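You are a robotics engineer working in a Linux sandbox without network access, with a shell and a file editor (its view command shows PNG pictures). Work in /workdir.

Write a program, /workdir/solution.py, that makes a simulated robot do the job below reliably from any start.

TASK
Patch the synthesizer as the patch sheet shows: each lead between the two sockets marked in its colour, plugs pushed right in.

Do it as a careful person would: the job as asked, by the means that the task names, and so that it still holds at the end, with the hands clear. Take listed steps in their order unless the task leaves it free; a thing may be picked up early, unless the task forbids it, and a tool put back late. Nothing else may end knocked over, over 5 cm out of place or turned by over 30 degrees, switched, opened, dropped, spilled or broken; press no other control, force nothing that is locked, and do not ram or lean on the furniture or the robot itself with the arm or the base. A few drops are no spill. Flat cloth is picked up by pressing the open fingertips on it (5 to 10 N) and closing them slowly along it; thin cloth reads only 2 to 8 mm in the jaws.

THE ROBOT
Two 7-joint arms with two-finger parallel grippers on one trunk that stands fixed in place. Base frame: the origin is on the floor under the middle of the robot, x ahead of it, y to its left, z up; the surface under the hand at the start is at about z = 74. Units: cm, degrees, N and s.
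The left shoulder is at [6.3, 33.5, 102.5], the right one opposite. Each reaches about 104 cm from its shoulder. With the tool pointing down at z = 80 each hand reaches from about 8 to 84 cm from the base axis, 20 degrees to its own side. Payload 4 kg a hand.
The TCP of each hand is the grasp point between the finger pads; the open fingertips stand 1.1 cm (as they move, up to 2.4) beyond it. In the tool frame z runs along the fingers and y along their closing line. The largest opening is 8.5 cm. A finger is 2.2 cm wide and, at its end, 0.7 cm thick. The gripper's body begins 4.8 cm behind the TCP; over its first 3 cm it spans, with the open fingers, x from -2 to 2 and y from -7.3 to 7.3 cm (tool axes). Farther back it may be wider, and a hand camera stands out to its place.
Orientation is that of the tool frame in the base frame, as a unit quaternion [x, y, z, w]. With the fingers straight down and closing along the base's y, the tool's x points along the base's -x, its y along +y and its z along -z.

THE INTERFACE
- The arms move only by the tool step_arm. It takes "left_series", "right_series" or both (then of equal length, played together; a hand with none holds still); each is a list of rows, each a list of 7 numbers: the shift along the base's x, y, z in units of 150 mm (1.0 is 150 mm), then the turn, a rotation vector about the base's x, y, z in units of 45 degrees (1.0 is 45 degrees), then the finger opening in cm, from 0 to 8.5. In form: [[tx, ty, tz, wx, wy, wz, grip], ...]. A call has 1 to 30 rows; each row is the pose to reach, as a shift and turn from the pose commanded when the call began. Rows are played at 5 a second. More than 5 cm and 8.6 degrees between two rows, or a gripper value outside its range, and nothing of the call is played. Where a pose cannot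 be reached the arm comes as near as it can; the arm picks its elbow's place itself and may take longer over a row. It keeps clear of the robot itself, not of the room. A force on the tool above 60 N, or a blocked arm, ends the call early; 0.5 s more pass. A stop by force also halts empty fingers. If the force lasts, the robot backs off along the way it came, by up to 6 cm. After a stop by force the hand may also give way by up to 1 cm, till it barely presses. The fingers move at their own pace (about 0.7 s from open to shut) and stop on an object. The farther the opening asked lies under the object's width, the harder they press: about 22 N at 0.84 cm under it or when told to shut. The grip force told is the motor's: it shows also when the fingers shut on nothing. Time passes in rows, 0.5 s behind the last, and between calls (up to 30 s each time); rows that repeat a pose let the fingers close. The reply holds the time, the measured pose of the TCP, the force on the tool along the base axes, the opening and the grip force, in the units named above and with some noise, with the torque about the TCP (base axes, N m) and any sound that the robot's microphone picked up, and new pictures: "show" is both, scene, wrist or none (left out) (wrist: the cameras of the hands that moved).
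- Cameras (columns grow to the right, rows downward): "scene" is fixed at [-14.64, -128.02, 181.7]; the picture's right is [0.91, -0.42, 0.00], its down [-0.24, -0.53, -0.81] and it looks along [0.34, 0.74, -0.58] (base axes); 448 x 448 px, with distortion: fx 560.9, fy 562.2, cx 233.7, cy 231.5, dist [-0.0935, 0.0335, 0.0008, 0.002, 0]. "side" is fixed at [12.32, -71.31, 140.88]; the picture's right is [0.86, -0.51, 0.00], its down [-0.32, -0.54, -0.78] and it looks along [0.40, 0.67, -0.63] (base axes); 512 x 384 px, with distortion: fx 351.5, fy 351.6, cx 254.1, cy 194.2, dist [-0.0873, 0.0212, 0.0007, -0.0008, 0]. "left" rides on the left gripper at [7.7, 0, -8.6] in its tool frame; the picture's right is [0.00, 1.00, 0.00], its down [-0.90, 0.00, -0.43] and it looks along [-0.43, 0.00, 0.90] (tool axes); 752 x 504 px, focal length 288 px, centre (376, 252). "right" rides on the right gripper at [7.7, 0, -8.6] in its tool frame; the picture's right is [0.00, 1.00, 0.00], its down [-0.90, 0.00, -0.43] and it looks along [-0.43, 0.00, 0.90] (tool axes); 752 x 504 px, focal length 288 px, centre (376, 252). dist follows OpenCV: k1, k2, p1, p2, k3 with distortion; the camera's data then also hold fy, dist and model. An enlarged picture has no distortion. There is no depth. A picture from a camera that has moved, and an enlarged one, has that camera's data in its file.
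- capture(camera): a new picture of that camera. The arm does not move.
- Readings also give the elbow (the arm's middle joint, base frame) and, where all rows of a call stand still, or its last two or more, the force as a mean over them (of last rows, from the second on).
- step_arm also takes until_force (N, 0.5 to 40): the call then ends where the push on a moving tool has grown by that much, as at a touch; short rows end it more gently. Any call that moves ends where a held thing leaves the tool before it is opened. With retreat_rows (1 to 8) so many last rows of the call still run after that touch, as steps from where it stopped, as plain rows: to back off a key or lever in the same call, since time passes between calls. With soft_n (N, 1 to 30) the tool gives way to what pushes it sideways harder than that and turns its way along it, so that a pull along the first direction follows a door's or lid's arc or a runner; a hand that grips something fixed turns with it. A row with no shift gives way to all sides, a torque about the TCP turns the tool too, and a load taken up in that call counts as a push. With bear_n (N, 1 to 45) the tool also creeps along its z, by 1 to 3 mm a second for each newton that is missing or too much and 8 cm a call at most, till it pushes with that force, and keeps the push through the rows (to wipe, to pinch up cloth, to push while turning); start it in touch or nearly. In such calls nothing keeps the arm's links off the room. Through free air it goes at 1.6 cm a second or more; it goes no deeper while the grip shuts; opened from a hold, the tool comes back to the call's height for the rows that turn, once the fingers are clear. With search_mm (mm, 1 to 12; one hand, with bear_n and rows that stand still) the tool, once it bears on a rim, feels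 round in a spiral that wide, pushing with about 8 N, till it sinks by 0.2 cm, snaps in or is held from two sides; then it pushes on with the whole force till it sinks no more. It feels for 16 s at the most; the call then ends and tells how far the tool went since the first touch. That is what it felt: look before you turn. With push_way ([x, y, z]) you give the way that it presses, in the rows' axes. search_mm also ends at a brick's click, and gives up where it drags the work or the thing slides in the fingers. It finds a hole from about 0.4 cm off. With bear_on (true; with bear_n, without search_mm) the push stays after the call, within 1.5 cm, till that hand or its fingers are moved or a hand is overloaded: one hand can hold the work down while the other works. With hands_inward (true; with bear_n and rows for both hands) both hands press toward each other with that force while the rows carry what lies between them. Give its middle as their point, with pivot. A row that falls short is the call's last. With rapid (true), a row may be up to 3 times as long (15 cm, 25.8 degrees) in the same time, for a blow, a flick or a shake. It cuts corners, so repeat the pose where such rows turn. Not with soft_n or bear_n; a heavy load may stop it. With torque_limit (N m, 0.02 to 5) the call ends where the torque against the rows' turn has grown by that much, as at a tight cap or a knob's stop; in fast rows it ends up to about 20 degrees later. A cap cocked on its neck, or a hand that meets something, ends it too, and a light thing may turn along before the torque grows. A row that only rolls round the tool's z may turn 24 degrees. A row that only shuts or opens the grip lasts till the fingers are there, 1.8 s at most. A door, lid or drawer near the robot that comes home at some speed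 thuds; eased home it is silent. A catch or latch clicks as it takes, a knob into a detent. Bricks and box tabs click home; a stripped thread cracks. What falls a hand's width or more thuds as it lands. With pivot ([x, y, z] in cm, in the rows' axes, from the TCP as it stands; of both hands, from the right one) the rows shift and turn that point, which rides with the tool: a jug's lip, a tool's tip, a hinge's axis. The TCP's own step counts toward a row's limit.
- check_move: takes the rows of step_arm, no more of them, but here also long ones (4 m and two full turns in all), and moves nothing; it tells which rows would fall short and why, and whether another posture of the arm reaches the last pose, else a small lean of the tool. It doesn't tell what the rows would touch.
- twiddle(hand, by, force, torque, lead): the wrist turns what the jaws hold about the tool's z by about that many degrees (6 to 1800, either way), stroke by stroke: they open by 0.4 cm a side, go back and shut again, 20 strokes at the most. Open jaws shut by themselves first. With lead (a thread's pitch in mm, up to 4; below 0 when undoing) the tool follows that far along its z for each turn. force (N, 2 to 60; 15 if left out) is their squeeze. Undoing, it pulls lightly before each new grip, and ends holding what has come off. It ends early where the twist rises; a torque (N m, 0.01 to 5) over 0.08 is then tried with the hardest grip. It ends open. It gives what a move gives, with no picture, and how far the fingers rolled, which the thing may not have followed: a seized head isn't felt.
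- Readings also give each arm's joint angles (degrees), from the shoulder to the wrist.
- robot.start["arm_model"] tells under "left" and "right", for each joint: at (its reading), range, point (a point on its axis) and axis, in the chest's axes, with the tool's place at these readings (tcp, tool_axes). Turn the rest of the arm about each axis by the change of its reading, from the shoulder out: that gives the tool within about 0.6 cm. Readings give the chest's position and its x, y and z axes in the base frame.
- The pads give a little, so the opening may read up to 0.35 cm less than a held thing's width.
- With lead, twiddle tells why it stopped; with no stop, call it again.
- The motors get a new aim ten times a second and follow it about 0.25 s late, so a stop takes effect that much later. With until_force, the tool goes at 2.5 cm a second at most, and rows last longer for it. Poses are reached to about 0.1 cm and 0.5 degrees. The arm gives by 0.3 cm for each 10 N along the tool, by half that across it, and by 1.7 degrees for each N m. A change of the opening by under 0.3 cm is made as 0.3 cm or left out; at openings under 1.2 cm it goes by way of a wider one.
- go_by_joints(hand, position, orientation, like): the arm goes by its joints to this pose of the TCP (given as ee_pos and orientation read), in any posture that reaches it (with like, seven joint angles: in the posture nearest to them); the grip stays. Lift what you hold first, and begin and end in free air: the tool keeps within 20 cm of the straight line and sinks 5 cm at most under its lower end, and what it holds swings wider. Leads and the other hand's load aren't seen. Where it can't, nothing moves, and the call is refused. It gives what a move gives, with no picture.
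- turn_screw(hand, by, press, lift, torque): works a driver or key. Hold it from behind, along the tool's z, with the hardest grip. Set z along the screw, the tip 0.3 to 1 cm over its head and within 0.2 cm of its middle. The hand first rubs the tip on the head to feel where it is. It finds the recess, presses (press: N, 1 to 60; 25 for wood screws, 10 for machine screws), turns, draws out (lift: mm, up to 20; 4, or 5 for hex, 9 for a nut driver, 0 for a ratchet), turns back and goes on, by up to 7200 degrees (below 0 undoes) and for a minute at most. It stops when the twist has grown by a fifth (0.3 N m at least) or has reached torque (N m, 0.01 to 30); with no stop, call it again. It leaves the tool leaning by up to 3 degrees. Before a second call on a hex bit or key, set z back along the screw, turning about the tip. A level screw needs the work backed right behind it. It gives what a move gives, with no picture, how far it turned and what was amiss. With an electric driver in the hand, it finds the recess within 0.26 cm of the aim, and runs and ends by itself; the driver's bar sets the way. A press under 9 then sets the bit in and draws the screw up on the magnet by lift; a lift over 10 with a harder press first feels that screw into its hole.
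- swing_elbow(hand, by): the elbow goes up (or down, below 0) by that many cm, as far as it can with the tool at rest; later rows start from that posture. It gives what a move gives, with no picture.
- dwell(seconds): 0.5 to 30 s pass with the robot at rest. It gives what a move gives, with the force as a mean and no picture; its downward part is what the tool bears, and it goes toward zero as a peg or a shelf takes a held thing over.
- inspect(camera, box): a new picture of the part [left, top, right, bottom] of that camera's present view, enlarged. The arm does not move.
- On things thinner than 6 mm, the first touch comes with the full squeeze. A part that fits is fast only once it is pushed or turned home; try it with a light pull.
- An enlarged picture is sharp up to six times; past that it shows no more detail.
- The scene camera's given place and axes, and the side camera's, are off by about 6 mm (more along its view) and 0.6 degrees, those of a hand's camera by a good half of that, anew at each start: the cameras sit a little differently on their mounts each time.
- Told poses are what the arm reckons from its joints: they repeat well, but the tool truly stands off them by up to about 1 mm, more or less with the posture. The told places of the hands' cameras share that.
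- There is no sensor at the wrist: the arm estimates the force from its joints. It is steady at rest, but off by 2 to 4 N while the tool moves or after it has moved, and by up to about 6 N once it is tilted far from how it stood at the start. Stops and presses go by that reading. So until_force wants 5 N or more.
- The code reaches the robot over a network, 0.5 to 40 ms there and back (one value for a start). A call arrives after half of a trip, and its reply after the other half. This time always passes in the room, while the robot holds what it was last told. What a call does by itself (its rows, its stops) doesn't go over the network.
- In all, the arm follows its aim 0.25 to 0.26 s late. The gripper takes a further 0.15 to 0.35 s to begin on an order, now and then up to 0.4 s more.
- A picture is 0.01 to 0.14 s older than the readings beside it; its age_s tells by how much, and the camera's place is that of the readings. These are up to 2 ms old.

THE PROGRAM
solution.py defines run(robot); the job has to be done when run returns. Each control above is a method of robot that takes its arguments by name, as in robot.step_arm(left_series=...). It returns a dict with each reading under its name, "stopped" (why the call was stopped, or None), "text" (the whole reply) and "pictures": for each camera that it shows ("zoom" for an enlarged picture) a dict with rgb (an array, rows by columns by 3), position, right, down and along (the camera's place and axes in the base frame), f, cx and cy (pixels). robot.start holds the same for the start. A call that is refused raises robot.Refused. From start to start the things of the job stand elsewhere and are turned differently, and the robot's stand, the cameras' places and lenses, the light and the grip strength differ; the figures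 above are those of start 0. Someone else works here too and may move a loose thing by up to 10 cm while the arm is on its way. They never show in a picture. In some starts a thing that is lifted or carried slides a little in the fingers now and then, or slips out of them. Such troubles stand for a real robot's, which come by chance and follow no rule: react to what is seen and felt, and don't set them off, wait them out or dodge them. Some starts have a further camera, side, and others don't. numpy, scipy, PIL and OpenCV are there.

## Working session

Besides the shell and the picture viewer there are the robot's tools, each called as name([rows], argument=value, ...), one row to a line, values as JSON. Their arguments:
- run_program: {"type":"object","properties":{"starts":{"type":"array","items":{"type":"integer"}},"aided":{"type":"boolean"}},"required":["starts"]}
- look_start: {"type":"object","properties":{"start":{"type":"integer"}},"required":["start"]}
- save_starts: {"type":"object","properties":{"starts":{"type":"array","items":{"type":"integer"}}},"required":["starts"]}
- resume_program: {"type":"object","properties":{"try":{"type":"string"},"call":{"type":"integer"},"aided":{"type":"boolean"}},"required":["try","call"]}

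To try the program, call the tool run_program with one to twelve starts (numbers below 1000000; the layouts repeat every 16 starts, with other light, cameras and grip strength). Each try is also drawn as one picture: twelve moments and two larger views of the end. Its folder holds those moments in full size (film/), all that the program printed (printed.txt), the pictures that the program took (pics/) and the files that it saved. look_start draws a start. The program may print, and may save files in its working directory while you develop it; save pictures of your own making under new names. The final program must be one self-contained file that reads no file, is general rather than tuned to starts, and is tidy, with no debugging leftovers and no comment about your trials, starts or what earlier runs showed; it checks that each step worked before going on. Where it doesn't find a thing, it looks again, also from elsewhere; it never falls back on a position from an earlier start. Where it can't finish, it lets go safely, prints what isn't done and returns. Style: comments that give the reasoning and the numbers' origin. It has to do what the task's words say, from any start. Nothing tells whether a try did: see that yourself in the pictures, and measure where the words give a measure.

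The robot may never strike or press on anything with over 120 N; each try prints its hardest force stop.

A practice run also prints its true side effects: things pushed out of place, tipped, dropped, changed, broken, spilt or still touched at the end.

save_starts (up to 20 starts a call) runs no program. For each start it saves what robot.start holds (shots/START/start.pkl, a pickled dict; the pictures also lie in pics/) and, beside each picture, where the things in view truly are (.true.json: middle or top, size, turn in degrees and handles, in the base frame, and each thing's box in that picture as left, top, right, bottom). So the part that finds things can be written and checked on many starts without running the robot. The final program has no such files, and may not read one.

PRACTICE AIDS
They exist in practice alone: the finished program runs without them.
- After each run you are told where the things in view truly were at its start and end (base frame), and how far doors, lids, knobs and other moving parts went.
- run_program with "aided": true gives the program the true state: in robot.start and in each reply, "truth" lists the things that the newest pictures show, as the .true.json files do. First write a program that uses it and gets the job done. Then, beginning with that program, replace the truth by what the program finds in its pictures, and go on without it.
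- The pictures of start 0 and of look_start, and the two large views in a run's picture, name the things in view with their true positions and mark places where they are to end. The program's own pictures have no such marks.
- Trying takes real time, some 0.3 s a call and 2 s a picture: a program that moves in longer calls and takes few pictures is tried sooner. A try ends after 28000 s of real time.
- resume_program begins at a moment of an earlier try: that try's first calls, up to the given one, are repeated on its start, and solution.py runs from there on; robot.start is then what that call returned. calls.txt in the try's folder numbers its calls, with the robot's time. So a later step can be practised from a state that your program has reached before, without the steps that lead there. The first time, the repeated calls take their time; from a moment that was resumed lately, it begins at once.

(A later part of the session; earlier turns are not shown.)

View /workdir/tmp/m_scene.png

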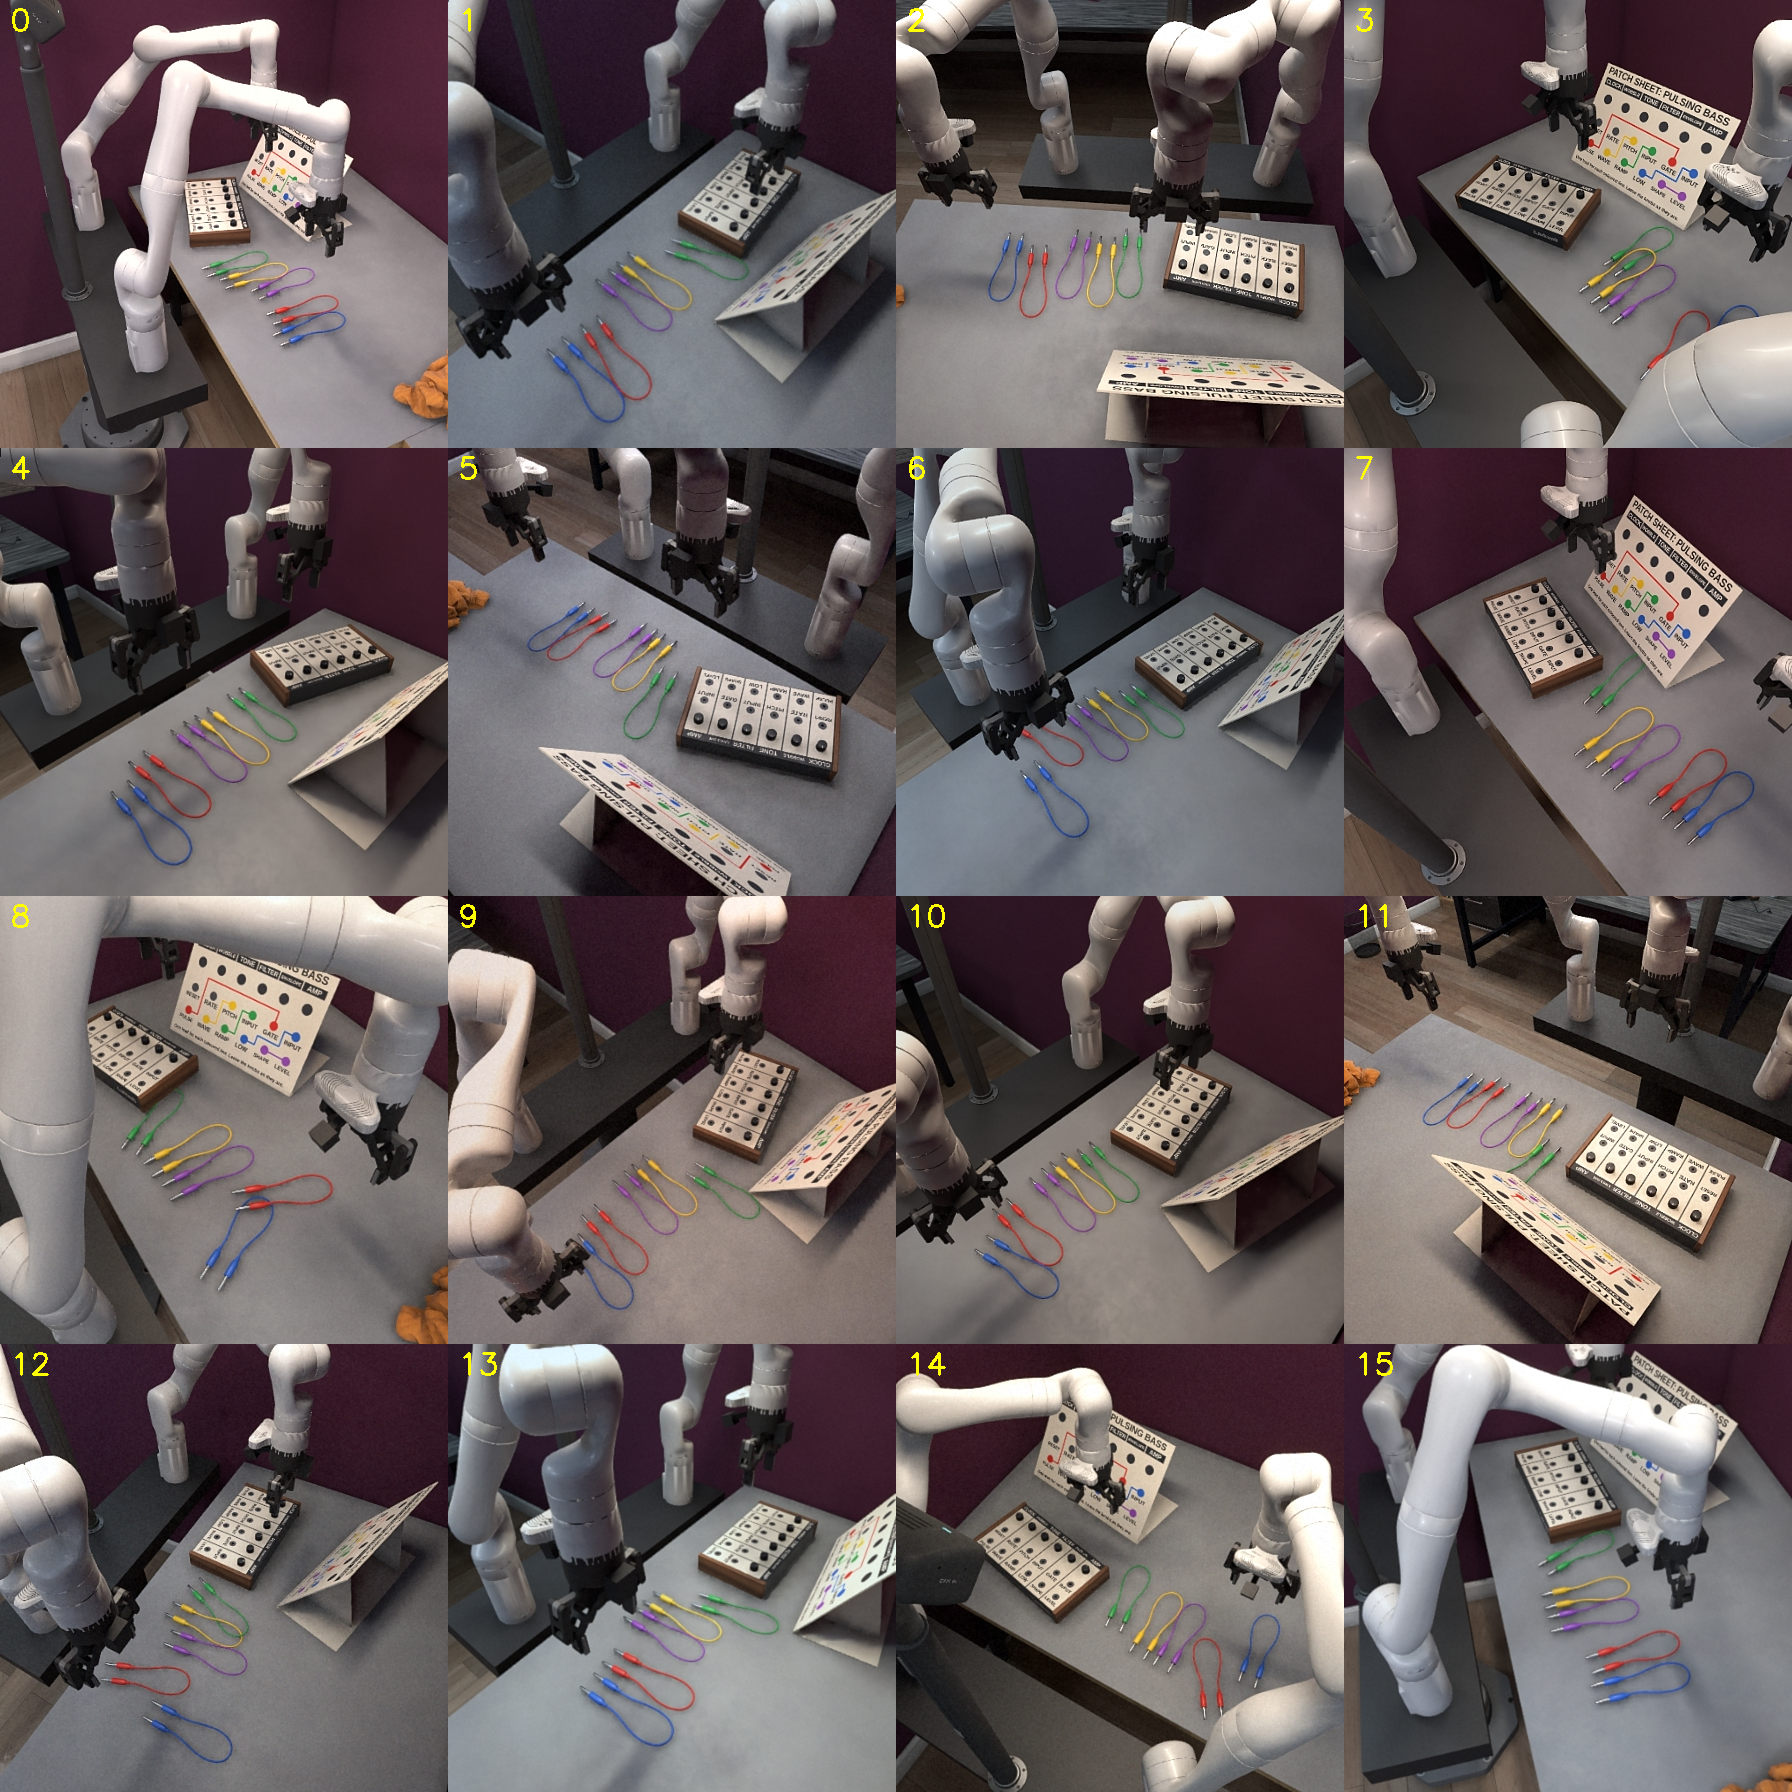

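View /workdir/tmp/m_left0.png

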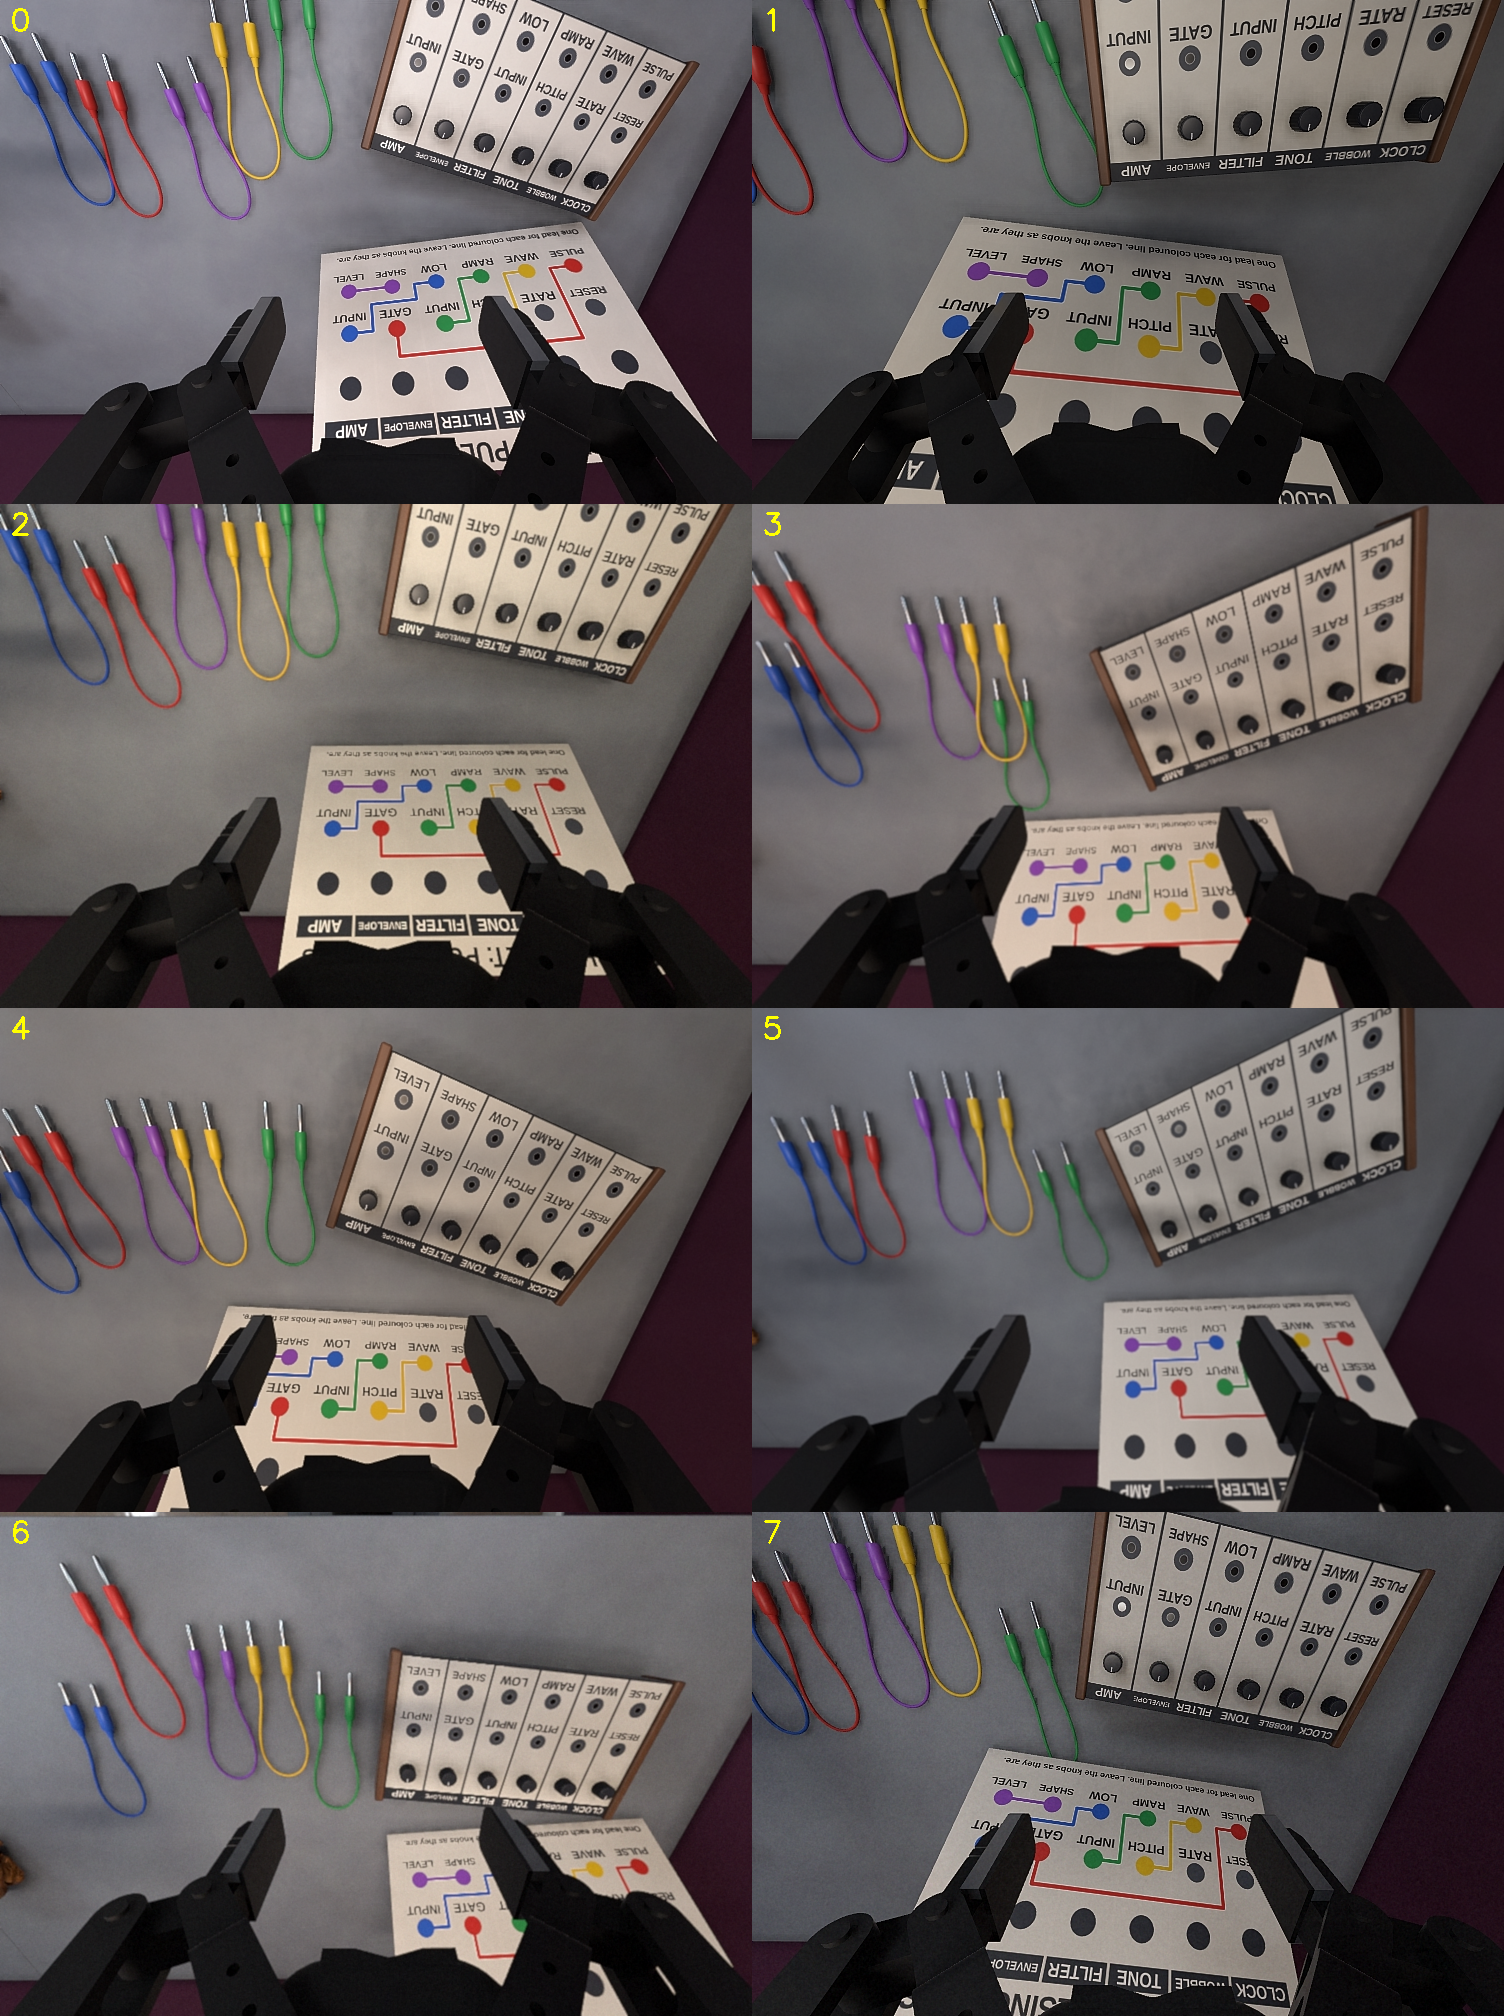

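View /workdir/tmp/m_left1.png

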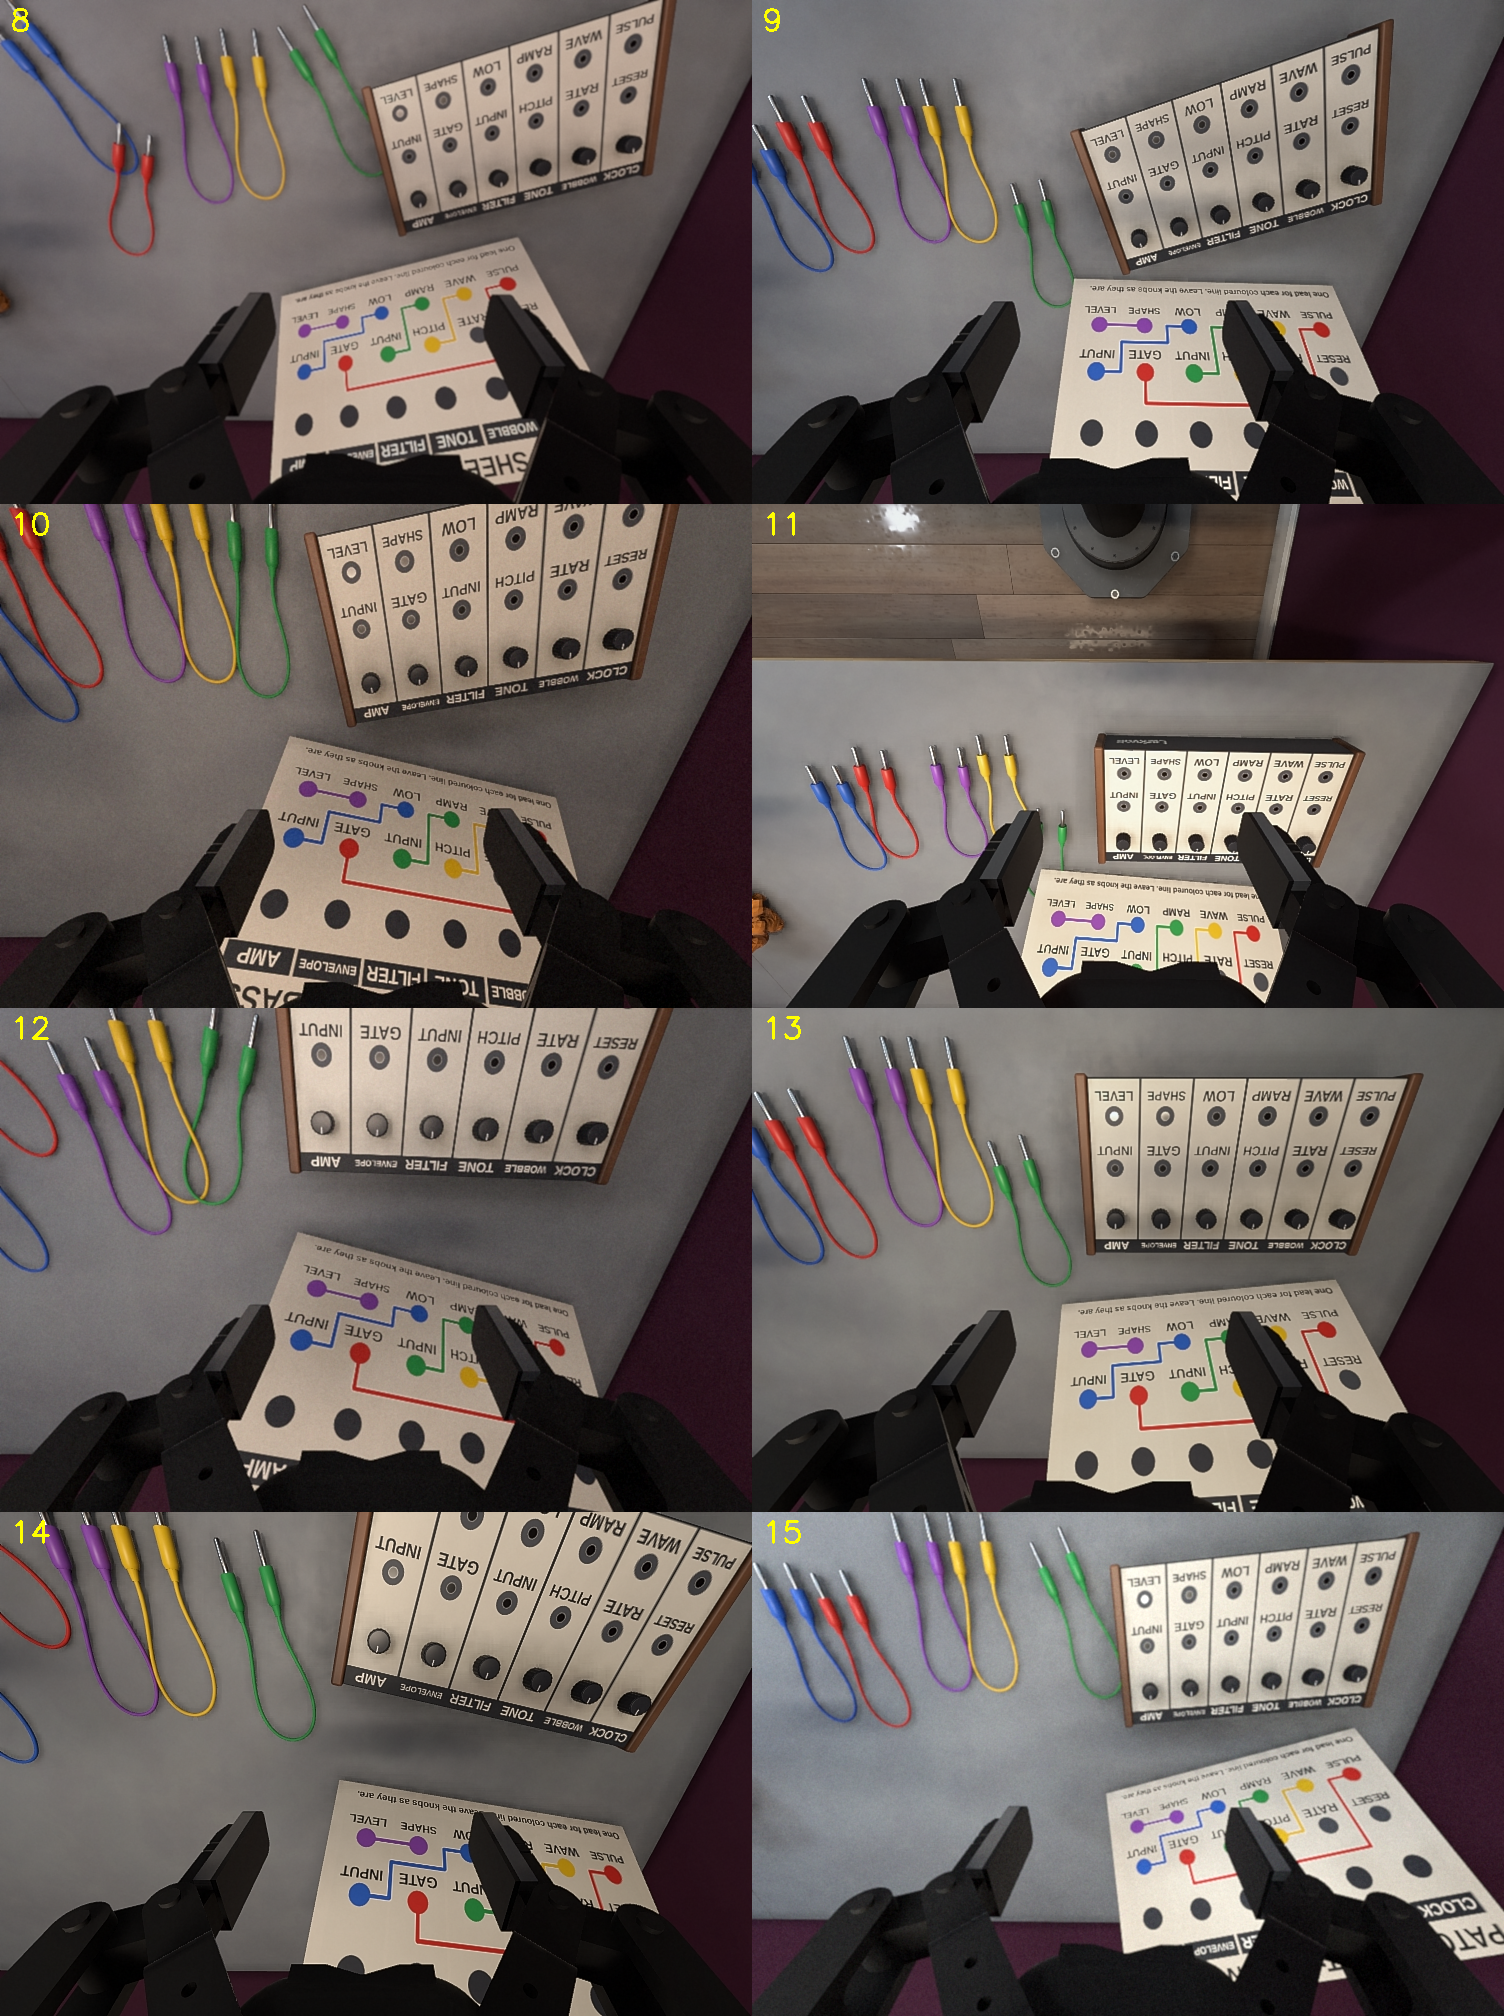

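```bash
cd /workdir; mkdir -p dev; cat > dev/lib0.py <<'E'
import numpy as np, cv2, pickle, time
from scipy.spatial.transform import Rotation as Rot
np.set_printoptions(precision=2, suppress=True, linewidth=160)
UP=np.array([0,0,1.])
def unit(v):
    v=np.asarray(v,float); return v/np.linalg.norm(v)
def rot(axis,deg): return Rot.from_rotvec(unit(axis)*np.radians(deg)).as_matrix()
DOWN=np.diag([-1.,1,-1])
def tool(yaw,lean):
    """lean>0: tool points forward (+x at yaw 0), camera low."""
    return rot(UP,yaw)@rot([0,1,0],-lean)@DOWN
class Bot:
    def __init__(s,robot):
        s.r=robot; s.last=robot.start; s.grip={h:robot.start[h+'_gripper_width'] for h in('left','right')}
        for h in s.grip: s.grip[h]=min(8.5,s.grip[h])
        s.log=[]
    def take(s,r):
        if 'left_ee_pos' in r: s.last=r
        return r
    def pose(s,h):
        return np.array(s.last[h+'_ee_pos'],float),Rot.from_quat(s.last[h+'_orientation']).as_matrix()
    def rows(s,h,p,R,g,n):
        p0,R0=s.pose(h); w=Rot.from_matrix(R@R0.T).as_rotvec(degrees=True)
        return [[*((p-p0)*k/n/15),*(w*k/n/45),g] for k in range(1,n+1)]
    def move(s,h,p=None,R=None,g=None,step=2.5,turn=6,hold=0,**kw):
        p0,R0=s.pose(h)
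        p=p0 if p is None else np.array(p,float); R=R0 if R is None else R
        if g is not None: s.grip[h]=g
        while True:
            p0,R0=s.pose(h)
            a=np.degrees(Rot.from_matrix(R@R0.T).magnitude())
            n=max(1,int(np.ceil(max(np.linalg.norm(p-p0)/step,a/turn))))
            rows=s.rows(h,p,R,s.grip[h],n)
            rows+= [rows[-1]]*hold
            r=s.take(s.r.step_arm(**{h+'_series':[list(map(float,x)) for x in rows[:30]]},**kw))
            if r['stopped'] or len(rows)<=30+hold: break
        p1,R1=s.pose(h)
        print(h,'->',p1,'err %.2f %.1f'%(np.linalg.norm(p1-p),np.degrees(Rot.from_matrix(R@R1.T).magnitude())),'F',r[h+'_ft_force'],'w',r[h+'_gripper_width'],r[h+'_grip_force'],'q',r[h+'_joint angles'],r['stopped'])
        return r
    def cap(s,cam,name=None,box=None):
        r=s.r.capture(camera=cam) if box is None else s.r.inspect(camera=cam,box=[int(x) for x in box])
        pic=list(r['pictures'].values())[0]
        if name:
            pickle.dump(dict(pic=pic,last={k:v for k,v in s.last.items() if k!='pictures'},truth=r.get('truth')),open(name+'.pkl','wb'))
        return pic,r
E
cat > dev/e1.py <<'E'
def run(robot):
    import os
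    print(os.getcwd(), os.listdir('.'), os.path.exists('/workdir/dev'))
    b=Bot(robot)
    t=time.time()
    b.move('left',[44,15,100],tool(0,0))
    pic,r=b.cap('left','a0'); print(r['text']); print(r.keys())
    b.move('left',[44,15,92],tool(-15,0))
    b.cap('left','a1')
    b.move('left',[40,15,92],tool(-15,25))
    b.cap('left','a2')
    b.move('left',[44,15,105],tool(0,0))
    b.move('right',[43.4,-33.7,84],tool(0,0))
    b.cap('right','a3')
    b.cap('right','a4',[276,120,476,320])
    b.move('right',[43.4,-33.7,84],tool(0,0),g=1.4,hold=4)
    b.cap('right','a5')
    b.cap('side','a6',[220,170,370,320])
    print(time.time()-t)
E
cat dev/lib0.py dev/e1.py > solution.py
```

```text
(no output)
```

run_program(starts=[0], aided=true)

```text
start 0: the program ran to its end; ended at 11 s after 13 calls; force stops 0; side effects: none; picture: runs/002_start0/film.png
truly, at the start (base frame, cm): red patch lead middle [54.5, -33.8, 74.4]; red plug middle [43.3, -35.6, 74.7], turned -92.0 degrees; red plug middle [43.5, -31.7, 74.7], turned 88.0 degrees; yellow patch lead middle [48.7, -15.0, 74.3]; yellow plug middle [37.6, -17.0, 74.7], turned -90.0 degrees; yellow plug middle [37.6, -13.0, 74.7], turned 90.0 degrees; green patch lead middle [45.9, -7.5, 74.3]; green plug middle [34.8, -9.7, 74.7], turned -89.0 degrees; green plug middle [34.7, -5.8, 74.7], turned 92.0 degrees; blue patch lead middle [52.6, -40.5, 74.3]; blue plug middle [41.6, -42.9, 74.7], turned -86.0 degrees; blue plug middle [41.4, -39.0, 74.7], turned 94.0 degrees; purple patch lead middle [55.0, -20.9, 74.3]; purple plug middle [44.4, -24.6, 74.7], turned -81.0 degrees; purple plug middle [43.7, -20.7, 74.7], turned 99.0 degrees; synthesizer amp knob middle [46.8, 5.2, 80.0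], turned to 135.0 degrees (shut 0.0, open 270.0)
truly, at the end (base frame, cm): red patch lead middle [54.5, -33.8, 74.4]; red plug middle [43.3, -35.6, 74.7], turned -92.0 degrees; red plug middle [43.5, -31.7, 74.7], turned 88.0 degrees; yellow patch lead middle [48.7, -15.0, 74.3]; yellow plug middle [37.6, -17.0, 74.7], turned -90.0 degrees; yellow plug middle [37.6, -13.0, 74.7], turned 90.0 degrees; green patch lead middle [45.9, -7.5, 74.3]; green plug middle [34.8, -9.7, 74.7], turned -89.0 degrees; green plug middle [34.7, -5.8, 74.7], turned 92.0 degrees; blue patch lead middle [52.6, -40.5, 74.3]; blue plug middle [41.6, -42.9, 74.7], turned -86.0 degrees; blue plug middle [41.4, -39.0, 74.7], turned 94.0 degrees; purple patch lead middle [55.0, -20.9, 74.3]; purple plug middle [44.4, -24.6, 74.7], turned -81.0 degrees; purple plug middle [43.7, -20.7, 74.7], turned 99.0 degrees; synthesizer filter knob middle [49.9, 15.4, 80.0], turned to 135.0 degrees (shut 0.0, open 270.0)
truly, parts that move: synthesizer amp knob turns from 0 (shut) to 270 (open) degrees: 135 at the start, 135 to 135 on the way, 135 at the end; synthesizer filter knob turns from 0 (shut) to 270 (open) degrees: 135 at the start, 135 to 135 on the way, 135 at the end; synthesizer envelope knob turns from 0 (shut) to 270 (open) degrees: 135 at the start, 135 to 135 on the way, 135 at the end
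/workdir/runs/002_start0 ['.link', 'solution.py', 'printed.txt', 'pics'] True
left -> [43.99 15.03 99.98] err 0.04 0.2 F [1.1, 0.5, 0.1] w 8.51 0.1 q [17.2, 18.2, -10.5, 93.8, 3.4, 68.2, 151.4] None
taken
dict_keys(['stopped', 'text', 'taken', 'truth', 'pictures'])
left -> [44.01 14.91 91.97] err 0.10 0.3 F [-1.3, 1.1, 0.7] w 8.51 0.1 q [16.8, 24.0, -11.8, 101.7, 5.8, 55.2, 164.1] None
left -> [40.02 14.99 92.04] err 0.05 0.3 F [1.6, 2.7, 0.0] w 8.51 0.0 q [30.8, 7.9, -3.8, 132.3, 29.3, 18.1, 134.1] None
left -> [ 43.96  15.02 105.04] err 0.06 0.3 F [1.5, 3.6, -1.5] w 8.51 0.0 q [19.2, 15.8, -8.0, 87.2, 2.3, 76.9, 152.7] None
right -> [ 43.34 -33.75  84.03] err 0.08 0.2 F [0.1, -1.6, -1.0] w 8.51 0.1 q [39.0, 36.5, 58.5, 118.6, -42.3, 48.8, -135.3] None
right -> [ 43.43 -33.66  83.97] err 0.06 0.2 F [0.7, -0.6, -1.8] w 1.35 0.1 q [39.0, 36.6, 58.4, 118.6, -42.5, 48.7, -135.4] None
20.8001492023468
```

```bash
cd /workdir/runs/002_start0; ls -R . | head -50; cat calls.txt; cat .link 2>/dev/null | head -c 300; python3 -c "
import pickle,cv2,numpy as np
ims=[]
for n in ['a1','a2','a4','a5']:
    d=pickle.load(open(n+'.pkl','rb')); im=d['pic']['rgb'][:,:,::-1]; print(n,im.shape,{k:v for k,v in d['pic'].items() if k!='rgb'})
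    c=np.zeros((504,752,3),np.uint8); s=min(504/im.shape[0],752/im.shape[1]); im=cv2.resize(im,None,fx=s,fy=s); c[:im.shape[0],:im.shape[1]]=im; ims.append(c)
cv2.imwrite('/workdir/tmp/v.png',np.vstack([np.hstack(ims[:2]),np.hstack(ims[2:])]))
"
```

```text
.:
a0.pkl
a1.pkl
a2.pkl
a3.pkl
a4.pkl
a5.pkl
a6.pkl
calls.txt
film
film.png
pics
printed.txt
solution.py

./film:
00_0s.png
01_0s.png
02_5s.png
03_5s.png
04_5s.png
05_5s.png
06_11s.png
07_11s.png
08_11s.png
09_11s.png
10_11s.png
11_11s.png

./pics:
000_left.json
000_left.png
000_right.json
000_right.png
000_scene.json
000_scene.png
000_side.json
000_side.png
002_left.json
002_left.png
004_left.json
004_left.png
007_left.json
007_left.png
010_right.json
010_right.png
011_zoom.json
011_zoom.png
014_right.json
014_right.png
1 2.1 s step_arm
2 2.1 s capture
3 3.5 s step_arm
4 3.5 s capture
5 5.0 s step_arm
6 5.0 s capture
7 6.8 s step_arm
8 9.1 s step_arm
9 9.1 s capture
10 9.1 s inspect
11 10.6 s step_arm
12 10.6 s capture
13 10.6 s inspect
a1 (504, 752, 3) {'position': array([ 36.58,  16.9 , 100.55]), 'right': array([0.2573, 0.9663, 0.0018]), 'down': array([ 0.8741, -0.2334,  0.4259]), 'along': array([ 0.412 , -0.108 , -0.9048]), 'f': 288.0, 'cx': 376.0, 'cy': 252.0, 'age_s': 0.029}
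a2 (504, 752, 3) {'position': array([29.68, 17.74, 96.47]), 'right': array([2.539e-01, 9.672e-01, 1.000e-04]), 'down': array([ 0.6116, -0.1607,  0.7747]), 'along': array([ 0.7494, -0.1966, -0.6323]), 'f': 288.0, 'cx': 376.0, 'cy': 252.0, 'age_s': 0.026}
a4 (504, 752, 3) {'position': array([ 35.7 , -33.76,  92.54]), 'right': array([-0.0021,  1.    , -0.001 ]), 'down': array([0.902 , 0.0023, 0.4319]), 'along': array([ 0.4319,  0.    , -0.902 ]), 'f': 725.7, 'cx': 376.0, 'cy': 332.6, 'age_s': 0.041}
a5 (504, 752, 3) {'position': array([ 35.76, -33.66,  92.48]), 'right': array([-2.2e-03,  1.0e+00, -6.0e-04]), 'down': array([0.9015, 0.0022, 0.4328]), 'along': array([ 4.328e-01,  4.000e-04, -9.015e-01]), 'f': 288.0, 'cx': 376.0, 'cy': 252.0, 'age_s': 0.021}
```

View /workdir/tmp/v.png

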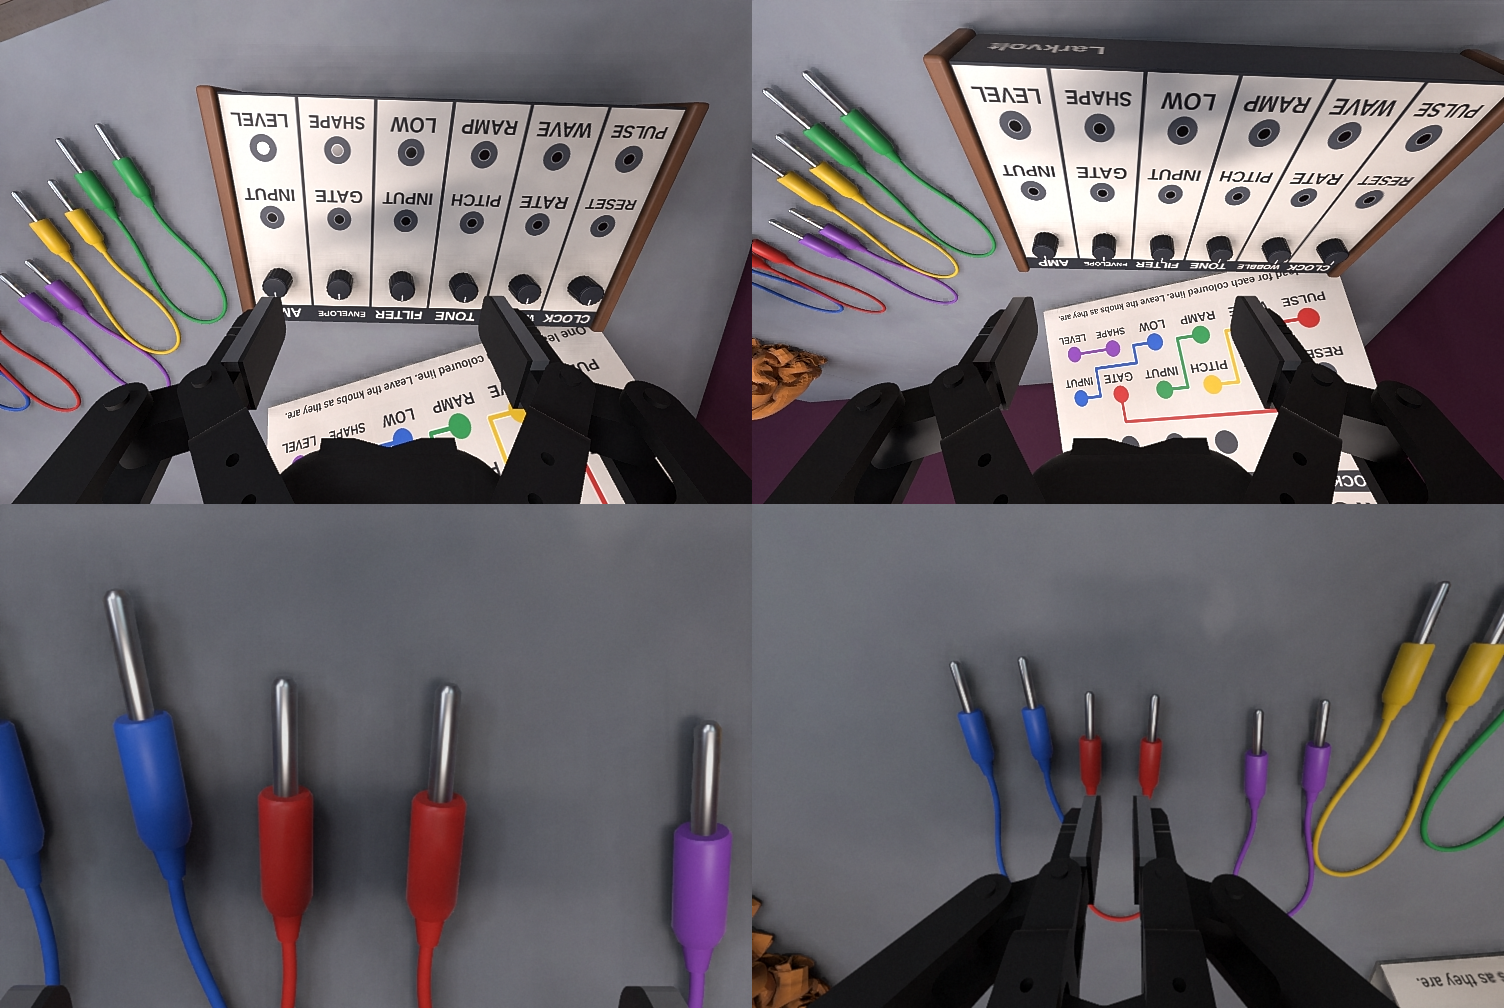

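```bash
cd /workdir; cat > dev/ut.py <<'E'
import pickle,cv2,numpy as np,json,glob,os
np.set_printoptions(precision=2, suppress=True, linewidth=160)
def L(p): return pickle.load(open(p,'rb'))
def ray(pic,u,v):
    d=pic['along']+pic['right']*(u-pic['cx'])/pic['f']+pic['down']*(v-pic['cy'])/pic['f']; return d/np.linalg.norm(d)
def onz(pic,u,v,z):
    d=ray(pic,u,v); return pic['position']+d*(z-pic['position'][2])/d[2]
def proj(pic,P):
    d=np.asarray(P,float)-pic['position']; z=d@pic['along']
    return np.stack([pic['cx']+pic['f']*(d@pic['right'])/z,pic['cy']+pic['f']*(d@pic['down'])/z],-1)
def tri(obs):
    A=np.zeros((3,3));b=np.zeros(3)
    for pic,u,v in obs:
        d=ray(pic,u,v);M=np.eye(3)-np.outer(d,d);A+=M;b+=M@pic['position']
    return np.linalg.solve(A,b)
def loadpic(path):
    p=json.load(open(path[:-4]+'.json'))
    for k in ('position','right','down','along'): p[k]=np.array(p[k])
    p['rgb']=cv2.imread(path)[:,:,::-1].copy(); return p
def mont(ims,cols=2,w=752,h=504,out='/workdir/tmp/v.png',labels=None):
    cs=[]
    for i,im in enumerate(ims):
        if isinstance(im,str): im=cv2.imread(im) if im.endswith('png') else L(im)['pic']['rgb'][:,:,::-1]
        c=np.zeros((h,w,3),np.uint8); s=min(h/im.shape[0],w/im.shape[1]); im=cv2.resize(im,None,fx=s,fy=s,interpolation=cv2.INTER_AREA if s<1 else cv2.INTER_LINEAR)[:h,:w]; c[:im.shape[0],:im.shape[1]]=im
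        cv2.putText(c,str(labels[i] if labels else i),(4,18),0,.6,(0,255,255),2); cs.append(c)
    while len(cs)%cols: cs.append(np.zeros((h,w,3),np.uint8))
    cv2.imwrite(out,np.vstack([np.hstack(cs[i:i+cols]) for i in range(0,len(cs),cols)]))
E
cd dev; python3 -c "
from ut import *
r='/workdir/runs/002_start0/'
a1=L(r+'a1.pkl')['pic'];a2=L(r+'a2.pkl')['pic'];a4=L(r+'a4.pkl')['pic']
s1=[(263,148),(337,150),(411,152),(484,155),(556,157),(628,159),(272,217),(339,219),(405,221),(471,223),(537,225),(602,227)]
s2=[(1015,126),(1099,128),(1182,131),(1264,133),(1344,136),(1423,138),(1033,191),(1102,193),(1170,195),(1237,196),(1304,198),(1369,200)]
for p,q in zip(s1,s2): print(tri([(a1,*p),(a2,q[0]-752,q[1])]),onz(a1,*p,79.0))
for p in [(219,94),(685,108),(252,320),(594,330),(197,86),(709,103),(253,148),(274,148),(277,286)]: print(p,onz(a1,*p,79.0))
for p in [(283,678),(285,790),(286,905),(288,940),(259,850),(313,850),(273,740),(297,740),(281,990),(296,990)]: print(p,onz(a4,p[0],p[1]-504,74.7))
"

```

```text
[36.48  8.76 79.19] [36.49  8.7  79.  ]
[37.95 13.72 79.13] [37.96 13.71 79.  ]
[39.41 18.71 79.22] [39.44 18.75 79.  ]
[40.98 23.73 79.02] [40.98 23.75 79.  ]
[42.42 28.65 79.13] [42.45 28.72 79.  ]
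[43.9  33.66 79.07] [43.93 33.73 79.  ]
[41.33  7.3  79.17] [41.37  7.25 79.  ]
[42.82 12.28 79.18] [42.88 12.26 79.  ]
[44.3  17.22 79.21] [44.38 17.23 79.  ]
[45.87 22.22 79.02] [45.88 22.23 79.  ]
[47.38 27.25 79.05] [47.4  27.27 79.  ]
[48.87 32.21 79.07] [48.91 32.27 79.  ]
(219, 94) [32.65  7.32 79.  ]
(685, 108) [41.43 37.09 79.  ]
(252, 320) [50.17  1.4  79.  ]
(594, 330) [59.65 32.22 79.  ]
(197, 86) [31.87  6.16 79.  ]
(709, 103) [41.52 38.58 79.  ]
(253, 148) [36.3   8.02 79.  ]
(274, 148) [36.69  9.45 79.  ]
(277, 286) [47.33  5.11 79.  ]
(283, 678) [ 39.91 -36.06  74.7 ]
(285, 790) [ 42.88 -36.17  74.7 ]
(286, 905) [ 46.41 -36.32  74.7 ]
(288, 940) [ 47.6  -36.33  74.7 ]
(259, 850) [ 44.66 -36.98  74.7 ]
(313, 850) [ 44.66 -35.49  74.7 ]
(273, 740) [ 41.5  -36.41  74.7 ]
(297, 740) [ 41.5  -35.79  74.7 ]
(281, 990) [ 49.41 -36.63  74.7 ]
(296, 990) [ 49.41 -36.18  74.7 ]
```

```bash
cd /workdir; cat > dev/e2.py <<'E'
def look(frm,to):
    """tool pose whose camera at frm looks at to; camera above the fingers"""
    al=unit(np.array(to,float)-frm); right=unit(np.cross(UP,al)); down=np.cross(al,right)
    Rc=np.c_[right,down,al]; Tc=np.c_[[0,1,0],[-.9,0,-.43],[-.43,0,.9]]; 
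    R=Rot.from_matrix(Rc@np.linalg.inv(Tc)).as_matrix()
    return np.array(frm)-R@[7.7,0,-8.6],R
def grasp_pose(tip,a,phi,back=4.6,clear=.15):
    c,s=np.cos(np.radians(phi)),np.sin(np.radians(phi))
    z=c*a-s*UP; x=s*a+c*UP; R=np.c_[x,np.cross(z,x),z]
    corner=tip-a*back; corner[2]=74+clear
    return corner-R@[-1.1,0,2.35],R
def show(r,name):
    for t in r.get('truth') or []:
        if name in t['name']: print('   ',{k:v for k,v in t.items() if k not in('box','size')})
def run(robot):
    b=Bot(robot)
    p,R=look(np.array([30,5,100.]),[42,-30,82]);
    r=b.take(robot.go_by_joints(hand='left',position=[45,0,100],orientation=Rot.from_matrix(tool(-80,45)).as_quat().tolist())); print(r['text'])
    a=rot(UP,-2)@np.array([-1.,0,0])
    tip=np.array([43.5,-31.7,74.7])+3.7*a
    p,R=grasp_pose(tip,a,40)
    b.move('right',p+[0,0,8],R,g=2.6)
    b.cap('right','b0')
    b.move('right',p,R,step=1,until_force=6)
    b.cap('left','b1',[226,100,526,300])
    b.move('right',p,R,g=0,hold=4)
    show(b.cap('right','b2')[1],'red')
    b.move('right',p+[0,0,8],R)
    show(b.cap('left','b3',[176,50,576,320])[1],'red')
    b.move('right',p+[0,0,14],tool(0,40))
    show(b.cap('left','b4',[176,50,576,320])[1],'red')
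    b.cap('right','b5')
    b.move('right',p+[0,0,30],tool(0,40))
    show(b.cap('left','b6')[1],'red')
    b.move('right',p+[0,0,8],tool(0,40))
    show(b.cap('left','b7',[176,50,576,320])[1],'red')
E
cat dev/lib0.py dev/e2.py > solution.py
```

```text
(no output)
```

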